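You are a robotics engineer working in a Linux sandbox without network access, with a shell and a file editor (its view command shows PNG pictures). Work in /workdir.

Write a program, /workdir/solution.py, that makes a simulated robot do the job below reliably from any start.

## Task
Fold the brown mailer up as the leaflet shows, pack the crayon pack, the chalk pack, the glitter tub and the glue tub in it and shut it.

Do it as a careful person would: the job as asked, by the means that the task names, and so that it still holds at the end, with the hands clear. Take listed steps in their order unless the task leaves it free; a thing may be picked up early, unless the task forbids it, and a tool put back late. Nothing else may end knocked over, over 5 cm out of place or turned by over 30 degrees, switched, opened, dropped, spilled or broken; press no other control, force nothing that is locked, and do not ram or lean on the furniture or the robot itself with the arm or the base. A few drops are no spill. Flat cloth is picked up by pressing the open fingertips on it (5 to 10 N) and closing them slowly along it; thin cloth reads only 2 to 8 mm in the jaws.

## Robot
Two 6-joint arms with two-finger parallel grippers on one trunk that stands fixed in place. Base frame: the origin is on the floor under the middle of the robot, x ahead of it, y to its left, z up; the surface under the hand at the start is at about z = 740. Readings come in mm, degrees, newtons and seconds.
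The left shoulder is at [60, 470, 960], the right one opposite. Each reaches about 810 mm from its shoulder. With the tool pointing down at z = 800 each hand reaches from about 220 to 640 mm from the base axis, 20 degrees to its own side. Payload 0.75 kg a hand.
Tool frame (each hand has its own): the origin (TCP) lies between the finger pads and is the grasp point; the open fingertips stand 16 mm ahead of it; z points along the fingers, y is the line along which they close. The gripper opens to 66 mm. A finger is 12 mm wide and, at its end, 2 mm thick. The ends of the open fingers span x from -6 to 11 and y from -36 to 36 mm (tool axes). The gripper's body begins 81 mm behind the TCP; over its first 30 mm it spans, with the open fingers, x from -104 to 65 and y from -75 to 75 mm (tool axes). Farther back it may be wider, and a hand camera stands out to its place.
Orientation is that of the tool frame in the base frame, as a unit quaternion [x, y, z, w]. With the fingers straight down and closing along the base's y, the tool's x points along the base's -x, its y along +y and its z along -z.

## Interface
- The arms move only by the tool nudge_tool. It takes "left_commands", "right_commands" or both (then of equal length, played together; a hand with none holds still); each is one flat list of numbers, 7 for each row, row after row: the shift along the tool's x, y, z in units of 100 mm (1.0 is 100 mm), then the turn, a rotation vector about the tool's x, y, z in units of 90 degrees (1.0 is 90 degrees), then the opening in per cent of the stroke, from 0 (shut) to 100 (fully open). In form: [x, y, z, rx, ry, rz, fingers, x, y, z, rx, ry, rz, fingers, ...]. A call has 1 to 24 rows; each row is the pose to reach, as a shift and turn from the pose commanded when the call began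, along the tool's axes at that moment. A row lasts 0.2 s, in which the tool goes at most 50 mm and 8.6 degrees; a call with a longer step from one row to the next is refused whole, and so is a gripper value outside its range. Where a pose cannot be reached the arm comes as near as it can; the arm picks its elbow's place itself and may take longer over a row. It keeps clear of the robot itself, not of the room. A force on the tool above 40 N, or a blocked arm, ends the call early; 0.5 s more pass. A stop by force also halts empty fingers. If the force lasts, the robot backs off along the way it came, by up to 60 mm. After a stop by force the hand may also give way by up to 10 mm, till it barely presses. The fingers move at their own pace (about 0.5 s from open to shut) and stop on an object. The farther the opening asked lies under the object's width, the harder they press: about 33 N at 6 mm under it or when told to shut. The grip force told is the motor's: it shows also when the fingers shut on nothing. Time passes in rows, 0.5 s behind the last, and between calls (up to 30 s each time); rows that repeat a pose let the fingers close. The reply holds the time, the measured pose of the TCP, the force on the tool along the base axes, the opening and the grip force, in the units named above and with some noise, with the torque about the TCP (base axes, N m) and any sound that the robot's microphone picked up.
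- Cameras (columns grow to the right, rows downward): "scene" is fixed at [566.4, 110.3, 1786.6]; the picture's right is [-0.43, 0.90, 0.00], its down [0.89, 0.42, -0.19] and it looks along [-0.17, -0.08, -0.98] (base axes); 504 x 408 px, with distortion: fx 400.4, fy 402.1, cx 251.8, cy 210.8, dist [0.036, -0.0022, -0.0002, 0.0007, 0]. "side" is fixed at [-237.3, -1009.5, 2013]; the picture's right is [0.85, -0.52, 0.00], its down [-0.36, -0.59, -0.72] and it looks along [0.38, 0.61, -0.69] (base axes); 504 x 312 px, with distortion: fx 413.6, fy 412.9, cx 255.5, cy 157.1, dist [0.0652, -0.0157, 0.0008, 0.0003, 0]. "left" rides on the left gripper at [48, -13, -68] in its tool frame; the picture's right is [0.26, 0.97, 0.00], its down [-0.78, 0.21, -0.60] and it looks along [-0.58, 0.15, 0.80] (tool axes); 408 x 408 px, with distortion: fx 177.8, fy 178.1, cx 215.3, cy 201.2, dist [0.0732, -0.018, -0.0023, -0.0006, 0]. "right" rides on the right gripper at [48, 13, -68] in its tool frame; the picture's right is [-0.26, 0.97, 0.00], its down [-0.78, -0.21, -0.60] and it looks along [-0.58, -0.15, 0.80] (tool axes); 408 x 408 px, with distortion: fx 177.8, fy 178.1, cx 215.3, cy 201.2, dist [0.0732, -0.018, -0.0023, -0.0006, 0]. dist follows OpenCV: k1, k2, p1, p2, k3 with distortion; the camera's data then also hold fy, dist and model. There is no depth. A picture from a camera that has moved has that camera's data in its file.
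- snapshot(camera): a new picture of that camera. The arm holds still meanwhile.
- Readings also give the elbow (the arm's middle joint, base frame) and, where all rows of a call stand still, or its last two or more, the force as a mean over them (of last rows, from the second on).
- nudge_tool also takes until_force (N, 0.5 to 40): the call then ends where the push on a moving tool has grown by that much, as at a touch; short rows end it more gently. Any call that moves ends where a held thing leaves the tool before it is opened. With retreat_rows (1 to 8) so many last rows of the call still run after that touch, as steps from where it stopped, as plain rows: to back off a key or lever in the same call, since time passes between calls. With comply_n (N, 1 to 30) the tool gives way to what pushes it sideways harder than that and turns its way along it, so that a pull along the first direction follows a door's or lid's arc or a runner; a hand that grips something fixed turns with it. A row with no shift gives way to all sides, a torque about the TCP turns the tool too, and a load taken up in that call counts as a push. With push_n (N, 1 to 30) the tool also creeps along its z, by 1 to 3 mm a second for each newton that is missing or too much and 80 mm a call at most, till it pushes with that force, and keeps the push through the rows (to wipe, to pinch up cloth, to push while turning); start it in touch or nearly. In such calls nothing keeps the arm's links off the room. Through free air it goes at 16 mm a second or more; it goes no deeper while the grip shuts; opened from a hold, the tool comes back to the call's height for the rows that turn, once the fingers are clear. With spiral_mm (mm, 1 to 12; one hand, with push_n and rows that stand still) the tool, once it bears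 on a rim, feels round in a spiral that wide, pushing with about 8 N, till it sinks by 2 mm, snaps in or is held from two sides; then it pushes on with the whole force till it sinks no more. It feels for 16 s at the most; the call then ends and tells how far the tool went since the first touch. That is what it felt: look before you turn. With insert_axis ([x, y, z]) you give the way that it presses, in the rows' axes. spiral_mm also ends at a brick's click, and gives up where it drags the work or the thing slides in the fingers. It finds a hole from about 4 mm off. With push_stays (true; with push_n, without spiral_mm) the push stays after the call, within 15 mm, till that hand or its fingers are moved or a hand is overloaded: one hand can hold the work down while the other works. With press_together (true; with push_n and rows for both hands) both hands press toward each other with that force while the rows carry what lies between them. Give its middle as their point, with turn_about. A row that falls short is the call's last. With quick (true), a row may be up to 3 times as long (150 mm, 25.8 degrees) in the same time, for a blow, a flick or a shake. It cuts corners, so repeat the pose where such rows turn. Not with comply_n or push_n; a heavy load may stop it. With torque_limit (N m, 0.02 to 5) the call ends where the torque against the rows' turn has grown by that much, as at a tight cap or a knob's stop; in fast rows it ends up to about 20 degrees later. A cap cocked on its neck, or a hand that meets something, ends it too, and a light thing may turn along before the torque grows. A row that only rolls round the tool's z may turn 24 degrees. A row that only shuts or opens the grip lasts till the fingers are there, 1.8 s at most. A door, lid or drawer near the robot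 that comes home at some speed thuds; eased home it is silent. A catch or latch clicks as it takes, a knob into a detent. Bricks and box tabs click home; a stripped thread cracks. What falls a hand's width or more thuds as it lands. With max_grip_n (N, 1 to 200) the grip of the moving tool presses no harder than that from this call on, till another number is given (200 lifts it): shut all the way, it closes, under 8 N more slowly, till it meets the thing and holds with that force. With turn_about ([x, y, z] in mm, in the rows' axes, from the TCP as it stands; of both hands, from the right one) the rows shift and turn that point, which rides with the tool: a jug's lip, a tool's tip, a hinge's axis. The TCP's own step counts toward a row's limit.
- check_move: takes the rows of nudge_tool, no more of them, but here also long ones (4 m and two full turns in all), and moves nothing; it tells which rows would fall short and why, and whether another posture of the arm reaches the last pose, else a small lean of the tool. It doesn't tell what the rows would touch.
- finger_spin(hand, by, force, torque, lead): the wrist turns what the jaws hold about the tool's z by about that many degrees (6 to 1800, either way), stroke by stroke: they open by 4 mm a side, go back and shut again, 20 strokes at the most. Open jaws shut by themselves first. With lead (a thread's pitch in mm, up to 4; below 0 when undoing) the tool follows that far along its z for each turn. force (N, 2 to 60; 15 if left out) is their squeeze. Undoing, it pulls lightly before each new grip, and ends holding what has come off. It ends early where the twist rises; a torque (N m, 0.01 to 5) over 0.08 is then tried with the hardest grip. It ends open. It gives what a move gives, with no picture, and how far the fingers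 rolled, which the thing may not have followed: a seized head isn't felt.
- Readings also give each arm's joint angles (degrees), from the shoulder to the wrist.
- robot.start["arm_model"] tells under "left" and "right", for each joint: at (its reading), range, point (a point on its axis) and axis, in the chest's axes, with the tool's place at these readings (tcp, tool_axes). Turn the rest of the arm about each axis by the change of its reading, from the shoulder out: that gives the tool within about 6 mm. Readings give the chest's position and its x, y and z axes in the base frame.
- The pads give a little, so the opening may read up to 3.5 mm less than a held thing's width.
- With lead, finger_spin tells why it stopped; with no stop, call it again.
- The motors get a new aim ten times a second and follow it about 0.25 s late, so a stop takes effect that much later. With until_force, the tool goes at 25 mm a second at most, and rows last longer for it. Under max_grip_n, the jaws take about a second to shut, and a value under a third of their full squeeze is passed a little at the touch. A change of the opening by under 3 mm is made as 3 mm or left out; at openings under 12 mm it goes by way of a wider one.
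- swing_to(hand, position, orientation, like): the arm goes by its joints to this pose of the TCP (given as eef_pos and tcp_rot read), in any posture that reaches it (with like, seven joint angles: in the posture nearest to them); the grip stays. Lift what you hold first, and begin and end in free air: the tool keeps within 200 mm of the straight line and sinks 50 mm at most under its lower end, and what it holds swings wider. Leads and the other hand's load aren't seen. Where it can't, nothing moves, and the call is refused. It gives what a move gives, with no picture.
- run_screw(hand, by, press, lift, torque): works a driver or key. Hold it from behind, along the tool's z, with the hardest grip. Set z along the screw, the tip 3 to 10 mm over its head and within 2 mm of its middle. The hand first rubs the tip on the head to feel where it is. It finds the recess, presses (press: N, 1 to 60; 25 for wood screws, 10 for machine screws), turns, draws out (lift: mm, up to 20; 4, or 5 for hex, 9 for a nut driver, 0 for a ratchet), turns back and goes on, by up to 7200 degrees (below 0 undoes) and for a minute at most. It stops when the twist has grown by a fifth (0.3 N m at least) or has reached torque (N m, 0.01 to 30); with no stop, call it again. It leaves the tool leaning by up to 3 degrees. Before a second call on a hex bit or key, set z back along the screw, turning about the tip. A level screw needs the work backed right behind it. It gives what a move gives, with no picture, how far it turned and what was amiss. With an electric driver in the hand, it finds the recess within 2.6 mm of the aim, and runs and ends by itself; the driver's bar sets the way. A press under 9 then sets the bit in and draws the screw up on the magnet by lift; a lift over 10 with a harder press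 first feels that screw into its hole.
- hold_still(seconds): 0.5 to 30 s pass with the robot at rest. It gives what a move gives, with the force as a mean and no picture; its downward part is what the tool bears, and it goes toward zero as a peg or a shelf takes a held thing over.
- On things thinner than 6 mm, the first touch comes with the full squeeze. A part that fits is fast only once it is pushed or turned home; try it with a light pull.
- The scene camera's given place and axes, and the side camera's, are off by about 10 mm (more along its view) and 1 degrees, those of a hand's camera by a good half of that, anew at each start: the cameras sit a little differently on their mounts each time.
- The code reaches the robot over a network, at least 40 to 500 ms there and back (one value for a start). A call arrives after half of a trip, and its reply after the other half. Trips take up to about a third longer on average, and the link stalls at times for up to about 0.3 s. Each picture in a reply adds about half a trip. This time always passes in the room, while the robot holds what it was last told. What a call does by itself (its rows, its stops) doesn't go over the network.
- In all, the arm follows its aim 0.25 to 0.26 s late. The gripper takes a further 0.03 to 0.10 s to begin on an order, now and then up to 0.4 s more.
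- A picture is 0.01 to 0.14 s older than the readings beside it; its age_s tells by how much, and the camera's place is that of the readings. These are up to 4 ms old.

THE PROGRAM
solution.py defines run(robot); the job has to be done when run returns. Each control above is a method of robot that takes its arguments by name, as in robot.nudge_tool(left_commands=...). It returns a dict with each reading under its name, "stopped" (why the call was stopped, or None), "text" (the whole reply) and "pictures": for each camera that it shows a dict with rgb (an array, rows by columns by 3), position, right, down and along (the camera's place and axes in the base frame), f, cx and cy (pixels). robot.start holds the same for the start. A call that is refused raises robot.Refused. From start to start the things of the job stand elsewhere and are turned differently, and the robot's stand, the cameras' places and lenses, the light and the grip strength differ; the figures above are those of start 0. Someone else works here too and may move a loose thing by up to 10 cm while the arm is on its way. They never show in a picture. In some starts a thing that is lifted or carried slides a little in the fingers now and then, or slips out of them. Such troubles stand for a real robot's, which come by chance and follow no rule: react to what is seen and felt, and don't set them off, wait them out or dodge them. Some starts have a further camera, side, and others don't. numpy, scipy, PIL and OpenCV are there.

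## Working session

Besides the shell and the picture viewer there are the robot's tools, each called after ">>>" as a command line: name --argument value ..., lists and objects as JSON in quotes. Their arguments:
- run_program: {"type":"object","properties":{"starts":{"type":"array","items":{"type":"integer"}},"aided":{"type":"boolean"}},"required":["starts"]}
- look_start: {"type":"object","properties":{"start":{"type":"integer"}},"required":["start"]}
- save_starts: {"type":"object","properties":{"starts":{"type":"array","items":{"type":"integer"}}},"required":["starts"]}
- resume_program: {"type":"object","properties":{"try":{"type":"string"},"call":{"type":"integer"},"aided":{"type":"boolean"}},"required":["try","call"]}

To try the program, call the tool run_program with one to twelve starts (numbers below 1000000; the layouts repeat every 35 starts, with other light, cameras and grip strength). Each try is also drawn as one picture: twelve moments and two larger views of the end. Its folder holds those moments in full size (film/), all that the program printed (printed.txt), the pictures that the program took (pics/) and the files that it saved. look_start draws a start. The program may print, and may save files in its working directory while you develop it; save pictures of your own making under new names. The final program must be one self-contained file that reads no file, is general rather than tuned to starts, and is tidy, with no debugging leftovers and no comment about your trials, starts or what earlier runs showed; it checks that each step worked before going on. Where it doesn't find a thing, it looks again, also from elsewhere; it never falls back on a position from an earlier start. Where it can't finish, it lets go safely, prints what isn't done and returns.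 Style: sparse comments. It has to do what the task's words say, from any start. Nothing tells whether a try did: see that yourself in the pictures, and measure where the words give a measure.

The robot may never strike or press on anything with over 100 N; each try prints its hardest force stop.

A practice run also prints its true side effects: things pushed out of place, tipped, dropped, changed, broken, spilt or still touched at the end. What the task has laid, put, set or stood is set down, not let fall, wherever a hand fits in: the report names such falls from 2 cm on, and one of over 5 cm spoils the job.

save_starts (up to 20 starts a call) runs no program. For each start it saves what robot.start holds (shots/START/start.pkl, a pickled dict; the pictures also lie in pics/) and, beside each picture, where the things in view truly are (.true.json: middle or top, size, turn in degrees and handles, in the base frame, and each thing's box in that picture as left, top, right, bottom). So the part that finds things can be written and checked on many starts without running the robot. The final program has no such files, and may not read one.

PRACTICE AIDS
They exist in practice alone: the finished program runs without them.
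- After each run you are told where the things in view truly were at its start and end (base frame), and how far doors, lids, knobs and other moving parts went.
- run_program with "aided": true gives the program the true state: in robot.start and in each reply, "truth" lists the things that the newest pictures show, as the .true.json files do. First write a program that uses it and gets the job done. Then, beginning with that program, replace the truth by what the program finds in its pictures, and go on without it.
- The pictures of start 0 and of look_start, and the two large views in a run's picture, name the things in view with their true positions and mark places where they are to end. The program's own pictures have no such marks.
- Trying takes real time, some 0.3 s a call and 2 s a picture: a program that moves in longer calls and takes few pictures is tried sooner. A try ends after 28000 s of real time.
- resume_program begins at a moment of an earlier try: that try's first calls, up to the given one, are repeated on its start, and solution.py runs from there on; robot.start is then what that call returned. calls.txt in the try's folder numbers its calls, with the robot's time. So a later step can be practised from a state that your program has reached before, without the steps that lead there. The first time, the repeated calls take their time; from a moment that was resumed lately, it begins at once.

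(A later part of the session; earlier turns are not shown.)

```bash
cd /workdir; cat src/see.py
```

```text
# ---------------------------------------------------------------- the mailer's shape

def mirrored(half):
    return half + [(-u, v) for u, v in half[::-1]]


def cut_panels():
    """name: (parent, a point on the crease, the flat panel's way out from it, convex outline)"""
    tuck = [(86.3, 244.3), (86.3, 279), (81, 292.5), (67, 298.7)]
    panels = {
        "floor": (None, (0, 61.5), (0, -1), mirrored([(103.3, -62.5), (103.3, 62.5)])),
        "front": ("floor", (0, -61.5), (0, -1), mirrored([(100, -124), (100, -61.5)])),
        "back": ("floor", (0, 61.5), (0, 1), mirrored([(100, 61.5), (100, 124.6)])),
        "lid": ("back", (0, 124.6), (0, 1), mirrored([(92, 124.6), (92, 244.3)])),
        "tuck": ("lid", (0, 244.3), (0, 1), mirrored(tuck)),
    }
    ear = [(100, 65), (155.5, 65), (155.5, 106), (131, 119.7), (100, 122)]
    wing = [(92, 126.5), (103, 130), (115, 136.5), (133, 158), (144.3, 178), (144.3, 217.3), (92, 235.3)]
    for s in (1, -1):
        for name, parent, u, outline in (
                ("outer", "floor", 103.3, [(103.3, -62.7), (166.3, -62.7), (166.3, 62.7), (103.3, 62.7)]),
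                ("top", ("outer", s), 166.3, [(166.3, -58.5), (173.1, -58.4), (173.1, 58.4), (166.3, 58.5)]),
                ("inner", ("top", s), 173.1, [(173.1, -58.4), (232.3, -55.8), (232.3, 55.8), (173.1, 58.4)]),
                ("front ear", "front", 100, [(a, -b) for a, b in ear[::-1]]),
                ("back ear", "back", 100, ear),
                ("wing", "lid", 92, wing)):
            panels[name, s] = parent, (s * u, 0), (s, 0), [(s * a, b) for a, b in outline[::s]]
    return panels


PANELS = cut_panels()
NAMES = list(PANELS)
HALF_THICK = 1.5


def panel_sides(outline):
    a = np.array(outline, float)
    along = np.roll(a, -1, 0) - a
    length = np.linalg.norm(along, axis=1)
    along /= length[:, None]
    return a, along, np.column_stack([along[:, 1], -along[:, 0]]), length


SIDES = [panel_sides(PANELS[name][3]) for name in NAMES]


def edge_samples(spacing=6):
    """Rows of panel, u, v, outward u, outward v, and whether the edge is a slot's."""
    rows = []
    for index, (name, sides) in enumerate(zip(NAMES, SIDES)):
        for corner, along, out, length in zip(*sides):
            n = int((length - 3) / spacing)
            for t in (np.arange(n) + 0.5) / max(n, 1) * (length - 3) + 1.5:
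                u, v = corner + along * t
                notch = name == "front" and abs(u) < 13 and v < -120
                tab = abs(u) > 232 and 20 < abs(v) < 46
                if not notch and not tab:
                    rows.append((index, u, v, *out, 0))
    rows += [(0, s * u, t * v, s * d, 0, 1) for s in (1, -1) for t in (1, -1)
             for u, d in ((92.7, 1), (97.3, -1)) for v in (24, 30, 36, 42)]
    return np.array(rows)


SAMPLES = edge_samples()
RINGS = [np.vstack([c + np.outer(np.arange(0, n, 20), a) for c, a, _, n in zip(*sides)]) for sides in SIDES]


class Mailer:
    def __init__(self, x, y, yaw, angles=None, z=TABLE):
        self.x, self.y, self.yaw, self.z = x, y, yaw, z
        self.angles = dict(angles or dict.fromkeys(NAMES, 0.0))
        self.axes = rot(UP, yaw)
        self.u, self.v = self.axes[:, 0], self.axes[:, 1]

    def __call__(self, u, v, w=0.0):
        return np.array([self.x, self.y, self.z]) + self.axes @ [u, v, w]

    def local(self, point):
        return (np.asarray(point) - self(0, 0)) @ self.axes

    def moved(self, dx=0, dy=0, turn=0, dz=0):
        return Mailer(self.x + dx, self.y + dy, self.yaw + turn, self.angles, self.z + dz)

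    def bent(self, angles):
        return Mailer(self.x, self.y, self.yaw, {**self.angles, **angles}, self.z)

    def frames(self):
        """For each panel, the turn and shift from the flat blank's (u, v, 0) to the room."""
        out = {None: (self.axes, self(0, 0, HALF_THICK))}
        for name, (parent, (u, v), (du, dv), _) in PANELS.items():
            axes, origin = out[parent]
            fold, pivot = spin(np.array([dv, -du, 0]) * self.angles[name]), np.array([u, v, 0.0])
            out[name] = axes @ fold, origin + axes @ (pivot - fold @ pivot)
        return np.array([out[n][0] for n in NAMES]), np.array([out[n][1] for n in NAMES])

    def point(self, name, u, v, w=0.0):
        axes, origins = self.frames()
        return origins[NAMES.index(name)] + axes[NAMES.index(name)] @ [u, v, w]

    def distance(self, points):
        """How near the points come to the card."""
        nearest = np.inf
        for axes, origin, (corner, _, normal, _) in zip(*self.frames(), SIDES):
            local = (points - origin) @ axes
            beside = np.maximum((local[:, :2] @ normal.T - (corner * normal).sum(1)).max(1), 0)
            nearest = min(nearest, np.hypot(beside, local[:, 2]).min())
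        return nearest - HALF_THICK

    def hits(self, eye, points):
        """How far along each ray (1 at its point) each panel is met; inf where it is missed."""
        out = []
        for axes, origin, (corner, _, normal, _) in zip(*self.frames(), SIDES):
            start, ray = (eye - origin) @ axes, (points - eye) @ axes
            t = -start[2] / np.where(np.abs(ray[:, 2]) < 1e-6, 1e-6, ray[:, 2])
            spot = start[:2] + t[:, None] * ray[:, :2]
            inside = (spot @ normal.T - (corner * normal).sum(1) < 0.5).all(1)
            out.append(np.where(inside & (t > 0), t, np.inf))
        return np.array(out).T


# ---------------------------------------------------------------- pictures

def sample(image, pixels):
    return map_coordinates(image, [pixels[..., 1], pixels[..., 0]], order=1, mode="nearest")


def dot(a, b):
    return (a * b).sum(-1)


class View:
    def __init__(self, picture, arm=None, white=None):
        self.picture, self.arm, self.rgb = picture, arm, picture["rgb"]
        self.given = np.array(picture["position"]), np.column_stack([picture[k] for k in ("right", "down", "along")])
        if arm:
            self.q, self.tool = arm.q.copy(), arm.reading
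        smooth = cv2.GaussianBlur(self.rgb.astype(np.float32), (0, 0), 0.7)
        self.warmth = np.log((smooth[..., 0] + 8) / (smooth[..., 2] + 8))
        self.light = smooth.mean(2)
        self.pose = self.given
        self.white = white or self.table_colour()
        warm = np.clip((self.warmth - self.white[0] - 0.27) / 0.12, -1, 1)
        self.card_or_table = (warm * (self.light > np.where(warm > 0, 0.1, 0.6) * self.white[1])).astype(np.float32)
        self.card = cv2.resize(self.card_or_table, None, fx=0.5, fy=0.5, interpolation=cv2.INTER_AREA)

    def table_colour(self):
        bright = self.light > 0.6 * np.percentile(self.light, 90)
        counts, edges = np.histogram(self.warmth[bright], 24, (-0.35, 0.25))
        warmth = edges[np.convolve(counts, [1, 2, 1], "same").argmax()]
        return warmth, np.median(self.light[bright & (np.abs(self.warmth - warmth) < 0.05)])

    def placed(self, mount, cal=None):
        """The camera's true pose, for an error of its mount and a calibration of its arm."""
        p, axes = self.given
        if not self.arm:
            return p + mount[:3], spin(mount[3:]) @ axes
        tool = self.tool[1]
        return self.arm.correct(self.q, p + tool @ mount[:3], spin(tool @ mount[3:]) @ axes, cal)

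    def project(self, points, pose=None):
        p, axes = pose or self.pose
        local = (points - p) @ axes
        depth = np.maximum(local[..., 2], 1e-3)
        x, y = np.clip(local[..., 0] / depth, -2, 2), np.clip(local[..., 1] / depth, -2, 2)
        c = self.picture
        k1, k2, p1, p2 = c.get("dist", np.zeros(4))[:4]
        r2 = np.minimum(x * x + y * y, 3.5)
        k = 1 + k1 * r2 + k2 * r2 * r2
        return np.stack([c["f"] * (x * k + 2 * p1 * x * y + p2 * (r2 + 2 * x * x)) + c["cx"],
                         c.get("fy", c["f"]) * (y * k + 2 * p2 * x * y + p1 * (r2 + 2 * y * y)) + c["cy"]], -1)

    def holds(self, pixels, border=3):
        return ((pixels > border) & (pixels < np.array(self.rgb.shape[1::-1]) - 1 - border)).all(-1)

    def from_above(self, image, corner, size, scale, height):
        """An image resampled on a level plane; rows run along x and columns along y."""
        x, y = np.meshgrid(*(c + scale * np.arange(n) for c, n in zip(corner, size)), indexing="ij")
        pixels = self.project(np.stack([x, y, np.full_like(x, height)], -1)).astype(np.float32)
        return cv2.remap(image, pixels[..., 0], pixels[..., 1], cv2.INTER_LINEAR)

    def silhouette(self, mailer):
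        """The mailer's shape in this view, at half the picture's size."""
        mask = np.zeros(self.card.shape, np.uint8)
        for axes, origin, ring in zip(*mailer.frames(), RINGS):
            cv2.fillPoly(mask, [np.round(self.project(origin + ring @ axes.T[:2]) * 4 - 2).astype(np.int32)], 1, shift=3)
        return mask

    def agreement(self, mailer):
        """The share of card and bare table, in and around the mailer's shape, that is where it should be."""
        mask = self.silhouette(mailer)
        around = cv2.dilate(mask, np.ones((9, 9))) - cv2.dilate(mask, np.ones((3, 3)))
        signed = self.card * (cv2.erode(mask, np.ones((3, 3))) - around.astype(np.float32))
        return signed[signed > 0].sum() / (np.abs(signed).sum() + 5)


def peaks(strength, offsets, floor):
    """For each row, the place of the highest peak to a fraction of a step, and whether it counts."""
    rows, best = np.arange(len(strength)), strength.argmax(1)
    top = strength[rows, best]
    near = (best[:, None] + np.arange(-3, 4)).clip(0, len(offsets) - 1)
    weight = np.maximum(strength[rows[:, None], near] - 0.5 * top[:, None], 0) + 1e-9
    return dot(weight, offsets[near]) / weight.sum(1), (top > floor) & (best > 0) & (best < len(offsets) - 1)


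def image_normals(view, pose, points, tangents):
    pixels = view.project(points, pose)
    along = view.project(points + 0.2 * tangents, pose) - pixels
    return pixels, along[:, ::-1] * [-1, 1] / (np.linalg.norm(along, axis=1, keepdims=True) + 1e-9)


class Outline:
    """The card's edges against the table or the room, as found near where a view should show them."""

    def __init__(self, view, mailer, reach):
        eye = view.pose[0]
        index = SAMPLES[:, 0].astype(int)
        axes, origins = (a[index] for a in mailer.frames())
        local = np.column_stack([SAMPLES[:, 1:3], np.zeros(len(index))])
        middle = origins + np.einsum("nij,nj->ni", axes, local)
        out, face = np.einsum("nij,nj->ni", axes[:, :, :2], SAMPLES[:, 3:5]), axes[:, :, 2]
        tangent, distance = np.cross(face, out), np.linalg.norm(middle - eye, axis=1)
        across = np.cross(tangent, middle - eye)
        across *= (np.sign(dot(across, out)) / np.linalg.norm(across, axis=1))[:, None]
        local[:, 2] = np.where(dot(across, face) > 0, 1, -1) * np.where(dot(face, eye - middle) * dot(across, face) > 0, 1.5, 0.8)
        points = middle + face * local[:, 2:]
        pixels, normals = image_normals(view, view.pose, points, tangent)
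        normals *= np.sign(dot(normals, view.project(points + across) - pixels))[:, None]
        beside = mailer.hits(eye, points + across * (0.8 + 2.5 * distance / view.picture["f"])[:, None])
        slot = SAMPLES[:, 5] > 0
        beside[slot, 0] = np.inf
        self.expected = (np.isinf(beside).all(1) & view.holds(pixels) & (dot(across, out) > 0.12)
                         & ~(slot & (distance > 2 * view.picture["f"])))
        offsets = np.arange(-reach - 3, reach + 3.1, 0.5)
        line = pixels[self.expected, None] + normals[self.expected, None] * offsets[:, None]
        warmth, light = sample(view.warmth, line), sample(view.light, line)
        clear = (light[:, 12:] > np.maximum(0.7 * light[:, :-12], 40)) & (warmth[:, :-12] - warmth[:, 12:] > 0.16)
        strength = (warmth[:, 4:-8] - warmth[:, 8:-4]) * cv2.dilate(clear.astype(np.uint8), np.ones((1, 5)))
        found, good = peaks(strength * (1 - 0.3 * (offsets[6:-6] / reach) ** 2), offsets[6:-6], 0.08)
        keep = np.flatnonzero(self.expected)[good]
        self.view, self.index, self.local, self.normals = view, index[keep], local[keep], normals[keep]
        self.pixels = pixels[keep] + self.normals * found[good, None]

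    def misfit(self, frames, pose):
        points = frames[1][self.index] + np.einsum("nij,nj->ni", frames[0][self.index], self.local)
        return dot(self.view.project(points, pose) - self.pixels, self.normals)


def adjust(misfit, x, spread, scale, rounds=3, noise=0.7):
    """Robust least squares with a prior about zero. Returns the parameters and their deviations."""
    for _ in range(rounds):
        error = misfit(x)
        slope = np.column_stack([(misfit(x + 0.02 * e) - error) / 0.02 for e in np.eye(len(x))])
        weight = 1 / (1 + (error / scale) ** 2) / noise ** 2
        normal = slope.T @ (slope * weight[:, None]) + np.diag(spread ** -2.0)
        x = x - np.linalg.solve(normal, slope.T @ (weight * error) + x / spread ** 2)
    return x, np.sqrt(np.diag(np.linalg.inv(normal)))


def match_blank(view, yaws, middle, reach, scale=4.0):
    """The flat blank's best place in a view, and the share of its pattern that agrees."""
    half = 100
    steps = half + int(reach / scale)
    corner = np.array(middle[:2]) - steps * scale
    seen = view.from_above(view.card_or_table, corner, (2 * steps + 1,) * 2, scale, TABLE + 3)
    best = -1, None
    for yaw in yaws:
        shape = np.zeros((2 * half + 1,) * 2, np.uint8)
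        for corners, *_ in SIDES:
            spots = corners @ rot(UP, yaw)[:2, :2].T / scale + half
            cv2.fillConvexPoly(shape, np.round(spots[:, ::-1] * 16).astype(np.int32), 1, shift=4)
        ring = np.ones((11, 11))
        pattern = cv2.erode(shape, ring) * -0.6 + 2.0 * shape - cv2.dilate(shape, ring)
        score = cv2.matchTemplate(seen, pattern.astype(np.float32), cv2.TM_CCORR) / np.abs(pattern).sum()
        i, j = np.unravel_index(score.argmax(), score.shape)
        if score[i, j] > best[0]:
            best = score[i, j], Mailer(*(corner + scale * (np.array([i, j]) + half)), yaw)
    return best[::-1]


def finger_edges(width):
    """Points and directions along the fingers' outlines, in the tool frame."""
    points, tangents = [], []
    for a, b, n in (((16.5, 17.9, -20), (9.7, 3.2, 13.8), 14), ((7.5, 0.05, 16.3), (1, 0.05, 15.8), 5),
                    ((-1.66, 0.34, 12.95), (-23, 6.3, -45), 16)):
        points.append(np.linspace(a, b, n) + [0, width / 2, 0])
        tangents.append(np.tile(unit(np.subtract(b, a)), (n, 1)))
    points, tangents = np.vstack(points), np.vstack(tangents)
    return np.vstack([points, points * [1, -1, 1]]), np.vstack([tangents, tangents * [-1, 1, -1]])


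def find_mount(views, width):
    """How a hand camera sits on its gripper, from the open fingers in its pictures."""
    view, light = views[0], np.mean([v.light for v in views], 0)
    (p, axes), (eye, look) = view.tool, view.given
    pose = lambda m: (axes.T @ (eye - p) + m[:3], spin(m[3:]) @ axes.T @ look)
    points, tangents = finger_edges(width)
    normals = image_normals(view, pose(np.zeros(6)), points, tangents)[1]
    shifts = np.stack(np.meshgrid(*[np.arange(-20, 20.1, 2)] * 3), -1).reshape(-1, 1, 3)
    pixels = view.project(points - shifts, pose(np.zeros(6)))
    contrast = np.clip(sample(light, pixels + 3 * normals) - sample(light, pixels - 3 * normals), -50, 50)
    inside = view.holds(pixels)
    mount = np.r_[shifts[(dot(contrast, inside) / (inside.sum(1) + 15)).argmax(), 0], 0, 0, 0]
    for reach in (10, 6, 3):
        pixels, normals = image_normals(view, pose(mount), points, tangents)
        offsets = np.arange(-reach - 1, reach + 1.1, 0.5)
        profile = sample(light, pixels[:, None] + normals[:, None] * offsets[:, None])
        found, good = peaks(profile[:, 4:] - profile[:, :-4], offsets[2:-2], 12)
        good &= view.holds(pixels)
        misfit = lambda m: (dot(view.project(points, pose(m)) - pixels, normals) - found)[good]
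        mount = adjust(misfit, mount, np.array([7, 7, 7, 0.5, 0.5, 0.5]), reach / 4, noise=0.4)[0]
    if (np.abs(misfit(mount)) < 1).sum() < 35:
        raise Failed("a hand camera does not show its fingers")
    return mount


ARM_SPREAD = np.array([1, 1, 1, 2.5, 2.5, 3.5, 4, 4, 2, 0.4, 0.4, 0.1])
SCENE_SPREAD = np.array([10, 10, 15, 1, 1, 1.0])


def calibrate(arms, scene, views, blank):
    """Fit both arms' errors, the scene camera's and the blank's place to pictures of the flat blank."""
    for arm in arms:
        arm.mount = find_mount([v for v in views if v.arm is arm], arm.width)
    mounts = {arm: arm.mount for arm in arms}
    spread = np.r_[40, 40, 5, SCENE_SPREAD, np.tile(np.r_[ARM_SPREAD, 0.3, 0.3, 0.3, 0.3, 0.3, 0.3], 2)]
    part = {arm: slice(9 + 18 * i, 27 + 18 * i) for i, arm in enumerate(arms)}

    def placed(view, x):
        if not view.arm:
            return view.placed(x[3:9])
        return view.placed(mounts[view.arm] + x[part[view.arm]][12:], x[part[view.arm]][:12])

    def misfit(x):
        frames = blank.moved(*x[:3]).frames()
        return np.concatenate([o.misfit(frames, placed(o.view, x)) for o in outlines])

    x, outlines = np.zeros(len(spread)), []
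    for view in [scene] + views:
        view.pose = placed(view, x)
        outlines.append(lock_on(view, blank.moved(*x[:3])))
        x = adjust(misfit, x, spread, 6 if len(outlines) < 7 else 3, rounds=2)[0]
    for reach in (5, 3):
        for view in [scene] + views:
            view.pose = placed(view, x)
        outlines = [Outline(view, blank.moved(*x[:3]), reach) for view in [scene] + views]
        x = adjust(misfit, x, spread, 0.7)[0]
    frames = blank.moved(*x[:3]).frames()
    for arm in arms:
        agree = [(np.abs(o.misfit(frames, placed(o.view, x))) < 1).sum() for o in outlines if o.view.arm is arm]
        if sum(n > 40 for n in agree) < 3:
            raise Failed(f"the {arm.name} hand's pictures do not agree on the blank")
        arm.cal, arm.mount = x[part[arm]][:12], mounts[arm] + x[part[arm]][12:]
    return x[3:9], blank.moved(*x[:3])


def lock_on(view, blank):
    """The flat blank's edges in a view whose pose is only roughly known."""
    found = match_blank(view, blank.yaw + np.arange(-9, 10, 3), blank(0, 0), 60)[0]
    back = blank.axes @ found.axes.T
    p, axes = blank(0, 0) + back @ (view.pose[0] - found(0, 0)), back @ view.pose[1]
    pose = lambda m: (p + m[:3], spin(m[3:]) @ axes)
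    m, frames = np.zeros(6), blank.frames()
    for reach in (10, 7, 5, 3):
        view.pose = pose(m)
        outline = Outline(view, blank, reach)
        m = adjust(lambda m: outline.misfit(frames, pose(m)), m, np.array([10, 10, 10, 2.5, 2.5, 2.5]), reach / 4)[0]
    return outline


def search_place(view, mailer):
    """The mailer's place in the view from above, wherever it has been moved nearby."""
    scale, half, steps = 4.0, 100, 140
    middle = mailer(0, 0)[:2]
    seen = view.from_above(view.card_or_table, middle - steps * scale, (2 * steps + 1,) * 2, scale, TABLE)
    best = -np.inf, mailer
    for turn in range(-48, 49, 4):
        mask = cv2.resize(view.silhouette(mailer.moved(turn=turn)), None, fx=2, fy=2).astype(np.float32)
        shape = view.from_above(mask, middle - half * scale, (2 * half + 1,) * 2, scale, TABLE)
        score = cv2.matchTemplate(seen, shape, cv2.TM_CCORR)
        i, j = np.unravel_index(score.argmax(), score.shape)
        if score[i, j] - abs(turn) / 4 > best[0]:
            best = score[i, j] - abs(turn) / 4, mailer.moved((i + half - steps) * scale, (j + half - steps) * scale, turn)
    return best[1]


def match_shape(views, mailer, hinges):
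    """Move and bend the model till it covers the most card and the least table; hinges maps creases to their ranges."""
    score = lambda m: sum((v.card * v.silhouette(m)).sum() * (1 if v.arm else 8) for v in views)
    best = score(mailer)
    for step in (8, 3):
        for name, (low, high) in hinges.items():
            angles = np.arange(low, high + 1, 7) if step == 8 else mailer.angles[name] + np.array([-3, 3])
            now = mailer.angles[name]
            value, angle = max((score(mailer.bent({name: a})) - abs(a - now) / 2, a) for a in angles)
            if value > best + 10:
                mailer = mailer.bent({name: angle})
                best = score(mailer)
        for _ in range(6):
            moves = [mailer.moved(*(s * step * d)) for d in np.diag([1, 1, 0.4]) for s in (1, -1)]
            values = [score(m) for m in moves]
            if max(values) < best + 10:
                break
            best, mailer = max(values), moves[np.argmax(values)]
    return mailer


def match_edges(views, mailer, hinges):
    """Fit the model to its outline. What the first view's arm is off by there goes into the model."""
    n, poses = 4 + len(hinges), [view.pose for view in views]
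    model = lambda x: mailer.moved(*x[:4]).bent({name: mailer.angles[name] + d for name, d in zip(hinges, x[4:])})
    spread = [8, 8, 3, 1.5 if views[0].arm else 0.1] + [10] * len(hinges)
    for view in views:
        spread += [0.1 if view is views[0] else 2.5] * 3 + ([0.5, 0.5, 0.3] if view.arm else [0.1] * 3)
    centres = [eye + 100 * axes[:, 2] if view.arm else mailer(0, 0) for view, (eye, axes) in zip(views, poses)]

    def placed(i, x):
        shift, turn = x[n + 6 * i:][:3], spin(x[n + 6 * i:][3:6])
        return centres[i] + shift + turn @ (poses[i][0] - centres[i]), turn @ poses[i][1]

    def misfit(x):
        frames = model(x).frames()
        return np.concatenate([outline.misfit(frames, placed(i, x)) for i, outline in enumerate(outlines)])

    x = np.zeros(len(spread))
    for reach in (10, 6, 3):
        for i, view in enumerate(views):
            view.pose = placed(i, x)
        outlines = [Outline(view, model(x), reach if view.arm else min(reach, 4)) for view in views]
        x, deviation = adjust(misfit, x, np.array(spread), reach / 4)
    for view, pose in zip(views, poses):
        view.pose = pose
    return model(x), dict(zip(hinges, deviation[4:]))
```

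```bash
cd /workdir; cat src/task.py src/dev.py; cat geo.py
```

```text
# ---------------------------------------------------------------- the job

CLEAR = 1010.0


class Job(Rig):
    def __init__(self, robot):
        super().__init__(robot)
        self.box = None
        self.scene_mount = np.zeros(6)

    def park(self, *arms, height=CLEAR):
        self.travel({arm: (np.array([250, -600.0 * arm.sign, CLEAR]), DOWN) for arm in arms}, height, OPEN)

    def aside(self, arm):
        self.go(arm, (np.array([370, self.box.y - 300 * arm.sign, TABLE + 200]), rot(UP, 25 * arm.sign) @ DOWN))

    def go(self, arm, pose, opening=None):
        """Travel by the lowest way that keeps clear of the mailer; the hand may back off along itself at each end."""
        opening = arm.opening if opening is None else opening
        start, best = arm.aim, (-np.inf, None)
        behind = lambda pose, d: (pose[0] - d * pose[1][:, 2], pose[1])
        for height, out, into in sorted(product((0, TABLE + 110, TABLE + 190, CLEAR), (0, 70), (0, 70)),
                                        key=lambda c: max(c[0] - TABLE, 0) + c[1] + c[2]):
            between = [behind(start, out)] + arm.route(behind(pose, into), height, start=behind(start, out))
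            way = between + [pose][:into]
            gap = self.box.distance(hand_points(between, max(opening, arm.opening))) if arm.room(way[1:]) >= 0 else -np.inf
            if gap > best[0]:
                best = gap, way
            if gap >= 16:
                break
        if best[0] < 7:
            raise Failed(f"the {arm.name} hand finds no free way")
        if not self.move({arm: [(*w[:2], opening, NO_LOAD) for w in best[1]]}, hold=2, free=True):
            raise Failed("a hand was stopped on its way")

    def look(self, arm=None):
        view = View(self.snapshot(arm.name if arm else "scene"), arm)
        view.pose = view.placed(arm.mount, arm.cal) if arm else view.placed(self.scene_mount)
        return view

    def survey_poses(self, arm, blank):
        """Hand poses of many orientations, each where its camera shows the most of the blank."""
        start = View(self.robot.start["pictures"][arm.name])
        p, axes = Arm(arm.name, self.robot.start).reading
        eye, look = axes.T @ (start.given[0] - p), axes.T @ start.given[1]
        edges = blank(0, 0) + SAMPLES[:, 1:3] @ blank.axes.T[:2]
        for twist, outward, sideways, height in ((0, 5, 0, 170), (-55, 30, 20, 110), (-105, 15, -10, 120),
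                                                 (0, 40, -15, 90), (55, 10, -25, 110), (105, 30, 10, 120)):
            best = 0, None
            for x in range(290, 521, 38):
                for y in np.arange(-300, 201, 50) + blank.y:
                    p = np.array([x, y, TABLE + height])
                    axes = rot(UP, heading(p - arm.shoulder)) @ spin([sideways, -outward, 0]) @ rot(UP, twist) @ DOWN
                    if arm.solve(p, axes, 8) is None or (p - 120 * axes[:, 2])[0] < 250:
                        continue
                    pose = p + axes @ eye, axes @ look
                    seen = start.holds(start.project(edges, pose), 40) & ((edges - pose[0]) @ pose[1][:, 2] > 0)
                    score = seen @ (1 / np.linalg.norm(edges - pose[0], axis=1))
                    if score > best[0]:
                        best = score, (p, axes)
            if best[1]:
                yield best[1]

    def survey(self):
        for arm in self.arms:
            self.anchor(arm)
        self.park(*self.arms)
        scene = self.look()
        blank, score = match_blank(scene, np.arange(-180, 180, 4), (350, 150), 400)
        if score < 0.5:
            raise Failed("the flat mailer is not to be seen")
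        views = {arm: [] for arm in self.arms}
        for arm in self.arms:
            for pose in list(self.survey_poses(arm, blank)):
                self.travel({arm: pose}, TABLE + 120)
                views[arm].append(self.look(arm))
            self.park(arm, height=0)
        self.scene_mount, self.box = calibrate(self.arms, scene, [v for p in zip(*views.values()) for v in p], blank)
        for arm in self.arms:
            arm.aim = arm.pose

    def refit(self, view, hinges=(), reaches=(12, 8, 5, 3), spread=(6, 6, 2), bend=15):
        """Move the mailer's model onto its outline in a view. What the arm is off by there goes into the model."""
        eye, look = view.pose
        centre = view.arm.tip() if view.arm else eye
        start = self.box.moved(dz=TABLE - self.box.z)
        model = lambda x: start.moved(*x[:4]).bent({n: start.angles[n] + d for n, d in zip(hinges, x[7:])})
        pose = lambda x: (centre + spin(x[4:7]) @ (eye - centre), spin(x[4:7]) @ look)
        spread = np.r_[spread, 1.5, 0.5, 0.5, 0.3, [bend] * len(hinges)]
        x = np.zeros(len(spread))
        for reach in reaches:
            view.pose = pose(x)
            outline = Outline(view, model(x), reach)
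            misfit = lambda x: outline.misfit(model(x).frames(), pose(x))
            x, deviation = adjust(misfit, x, spread, reach / 4)
        self.box = model(x)
        return x, deviation, int((np.abs(misfit(x)) < 1).sum()), int(outline.expected.sum())


# ================================================================ DEV
import pickle, glob, os, time, traceback
np.set_printoptions(precision=1, suppress=True, linewidth=170)
SHORT = lambda k: ''.join(w[0] for w in k[13:].split())


class Spy:
    def __init__(s, robot):
        s.robot, s.start, s.Refused, s.n, s.last = robot, robot.start, robot.Refused, 0, robot.start
        s.truth = {t['name']: t for t in robot.start.get('truth', [])}
        s.fresh = set(s.truth); s.log = []

    def __getattr__(s, name):
        def call(**kw):
            r = getattr(s.robot, name)(**kw)
            s.n += 1
            if 'left_eef_pos' in r: s.last = r
            if name == 'snapshot':
                s.truth.update({t['name']: t for t in r.get('truth', [])}); s.fresh |= {t['name'] for t in r.get('truth', [])}
            else: s.fresh = set()
            if r.get('stopped'): print('STOP', s.n, r['stopped'][:110])
            for line in r['text'].split('\n'):
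                if not line.startswith(('clock', 'left_', 'right_', 'chest', 'left joints', 'right joints', 'taken', 'stopped in', 'stops so far', 'every row')):
                    print('  TXT', s.n, line[:200])
            return r
        return call


def freeze(x):
    if isinstance(x, Mailer): return ('Mailer', x.x, x.y, x.yaw, x.angles, x.z)
    return x


def thaw(x):
    if isinstance(x, tuple) and len(x) and isinstance(x[0], str) and x[0] == 'Mailer': return Mailer(*x[1:])
    return x


def ckpt(job, tag):
    """Call right after a nudge (snapshots in between are fine)."""
    spy = job.robot
    job.nudge(left_commands=[0] * 6 + [float(job.left.opening * 100 / OPEN)])
    st = dict(job={k: freeze(v) for k, v in vars(job).items() if k not in ('robot', 'left', 'right', 'arms')},
              arms=[dict(vars(a)) for a in job.arms], n=spy.n, tag=tag, start=spy.start if spy.n0 == 0 else spy.first, truth=spy.truth)
    pickle.dump(st, open('ck_%09.2f_%d.pkl' % (spy.last['clock'], sum(spy.last['left_eef_pos'])), 'wb'))
    print('CKPT', tag, 'call', spy.n, 't %.0f' % spy.last['clock'])


def restore(robot):
    spy = Spy(robot); spy.n0 = 0
    job = Job(spy)
    if robot.start['clock'] < 1: return job, None
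    near = lambda f: abs(float(os.path.basename(f).split('_')[1]) - robot.start['clock'])
    files = [f for f in sorted(glob.glob('/workdir/runs/*/ck_*.pkl'))[::-1] if near(f) < 3]
    sts = [pickle.load(open(f, 'rb')) for f in files]
    gap = lambda st: sum(np.abs(d['reading'][0] - a.reading[0]).sum() for d, a in zip(st['arms'], job.arms))
    st = min(sts, key=gap)
    print('resumed', st['tag'], 'gap %.1f' % gap(st))
    vars(job).update({k: thaw(v) for k, v in st['job'].items()})
    for a, d in zip(job.arms, st['arms']):
        vars(a).update(d); a.read(robot.start)
        if 'load' not in d: a.opening *= 0.66
    spy.n = spy.n0 = st['n']; spy.first = spy.start = st['start']; spy.truth = {**st['truth'], **spy.truth}
    return job, st['tag']


def truth(job, *cams, tag=''):
    spy = job.robot
    for c in cams or ('scene',): job.look(getattr(job, c, None))
    if not spy.truth: return
    t = spy.truth['brown mailer']
    print(spy.n, tag, ' '.join(SHORT(k) + '=%.0f' % v['now'] for k, v in spy.truth.items() if k in spy.fresh and 'now' in v and abs(v['now']) > 0.5),
          '|', t['centre'], t['yaw'], t['tilt'])


def sync(job, *cams, tag=''):
    truth(job, *cams, tag=tag)
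    T = job.robot.truth; t = T['brown mailer']
    angles = dict(job.box.angles)
    for k in NAMES[1:]:
        side, n = ('', k) if isinstance(k, str) else ('right ' if k[1] > 0 else 'left ', k[0])
        full = 'brown mailer ' + side + {'front': 'front wall', 'back': 'back wall', 'tuck': 'tuck flap', 'outer': 'outer wall', 'top': 'wall top', 'inner': 'inner wall', 'wing': 'lid wing'}.get(n, n)
        if full in job.robot.fresh: angles[k] = T[full]['now']
    angles['floor'] = t['tilt']
    off = getattr(job, 'off', (2, 2, 0.3))
    job.box = Mailer(t['centre'][0] + off[0], t['centre'][1] + off[1], t['yaw'] + off[2], angles)


def show(job, arm, tag='', side=0):
    p, axes = arm.pose
    print(job.robot.n, tag, arm.name[0], 'tip', job.box.local(arm.tip(side)), 'err', (p - arm.aim[0]) @ job.box.axes, 'f', arm.force @ job.box.axes, 'w', arm.width)


LOG = []
_look = Job.look
def logged_look(job, arm=None):
    view = _look(job, arm)
    spy = job.robot
    LOG.append(dict(n=spy.n, cam=arm.name if arm else 'scene', picture=view.picture, pose=view.pose, box=freeze(job.box),
                    truth={k: spy.truth[k] for k in spy.fresh}, arms=[(a.pose, a.width) for a in job.arms]))
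    return view
Job.look = logged_look


MOVES = []
_move = Rig.move
def logged_move(job, ways, **kw):
    ok = _move(job, ways, **kw)
    r = job.robot.last
    for a in ways:
        MOVES.append(dict(n=job.robot.n, arm=a.name, ok=ok, sent=a.sent, reading=a.reading, q=a.q, f=a.force, t=r[a.name + '_wrist_torque'], aim=a.aim, pose=a.pose))
    if not ok: raise Failed('force stop')
    return ok
Rig.move = logged_move


def run(robot):
    job, tag = restore(robot)
    try:
        experiment(job, tag)
    except Exception:
        print(traceback.format_exc()[-900:])
    pickle.dump(LOG, open('log.pkl', 'wb')); pickle.dump(MOVES, open('moves.pkl', 'wb'))
# dev: collision + station search.  exec(open('geo.py').read())
import pickle
exec(open('/workdir/solution.py').read())
S0=pickle.load(open('/workdir/shots/0/start.pkl','rb'))
L=Arm('left',S0); R=Arm('right',S0)
def _box(x0,x1,y0,y1,z0,z1,d=7):
    g=np.stack(np.meshgrid(*[np.linspace(a,b,max(2,int(abs(b-a)/d)+1)) for a,b in ((x0,x1),(y0,y1),(z0,z1))],indexing='ij'),-1)
    m=np.ones(g.shape[:3],bool); m[1:-1,1:-1,1:-1]=False
    return g[m]
PARTS=dict(rail=_box(-28,28,-75,75,-110,-78),body=_box(-35,35,-30,30,-230,-110),d405=np.vstack([_box(-125,-60,-22,22,-150,-97),_box(-104,-28,-15,15,-125,-97)]),cam=_box(28,68,-25,25,-95,-68))
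def finger(side,w,h0=0):
    P=[]
    for h in np.arange(h0,95,4.):
        hh=min(h,74); yi=0.1*hh; yo=np.interp(h,(0,36,56,76),(2.3,18,25,28))
        P.append(_box(-0.7-0.365*hh,9.3+0.2*hh,side*(w/2+yi),side*(w/2+yo),16-h,16-h,5))
    return np.vstack(P)
def card_dist(box,P):
    out={}
    for name,axes,origin,(corner,_,normal,_) in zip(NAMES,*box.frames(),SIDES):
        l=(P-origin)@axes
        d=np.maximum((l[:,:2]@normal.T-(corner*normal).sum(1)).max(1),0)
        out[name]=(np.hypot(d,np.maximum(np.abs(l[:,2])-2.5,0))).min()
    return out
def clear(box,pose,h0=None,thr=12):
    p,axes,w=pose[0],pose[1],(pose[2] if len(pose)>2 else 66)
    parts=dict(PARTS)
    if h0 is not None: parts.update({'f+':finger(1,w,h0),'f-':finger(-1,w,h0)})
    s=[]
    for k,Q in parts.items():
        P=p+Q@axes.T
        if P[:,2].min()-TABLE<thr: s.append('%s/table %.0f'%(k,P[:,2].min()-TABLE))
        s+=['%s/%s %.0f'%(k,n if isinstance(n,str) else n[0]+'+-'[n[1]<0],d) for n,d in card_dist(box,P).items() if d<(thr if k[0]!='f' else 2)]
    return ', '.join(s)
def mk(x,y,yaw,**a):
    ang=dict.fromkeys(NAMES,0.)
    for k,v in a.items():
        k=k.replace('_',' ')
        if k in ang: ang[k]=v
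        elif k[-1] in 'pm' and (k[:-1],1) in ang: ang[k[:-1],1 if k[-1]=='p' else -1]=v
        else: ang[k,1]=ang[k,-1]=v
    return Mailer(x,y,yaw,ang)
def stations(fn,xs=range(300,501,50),ys=(250,350,450),yaws=range(-180,180,20),arm=None):
    print('      '+' '.join('%4d'%a for a in yaws))
    for y in ys:
        for x in xs:
            r=[(arm or L).room(fn(mk(x,y,a))) for a in yaws]
            print(x,y,' '.join('%4d'%v if v>=0 else '   .' for v in r))
```

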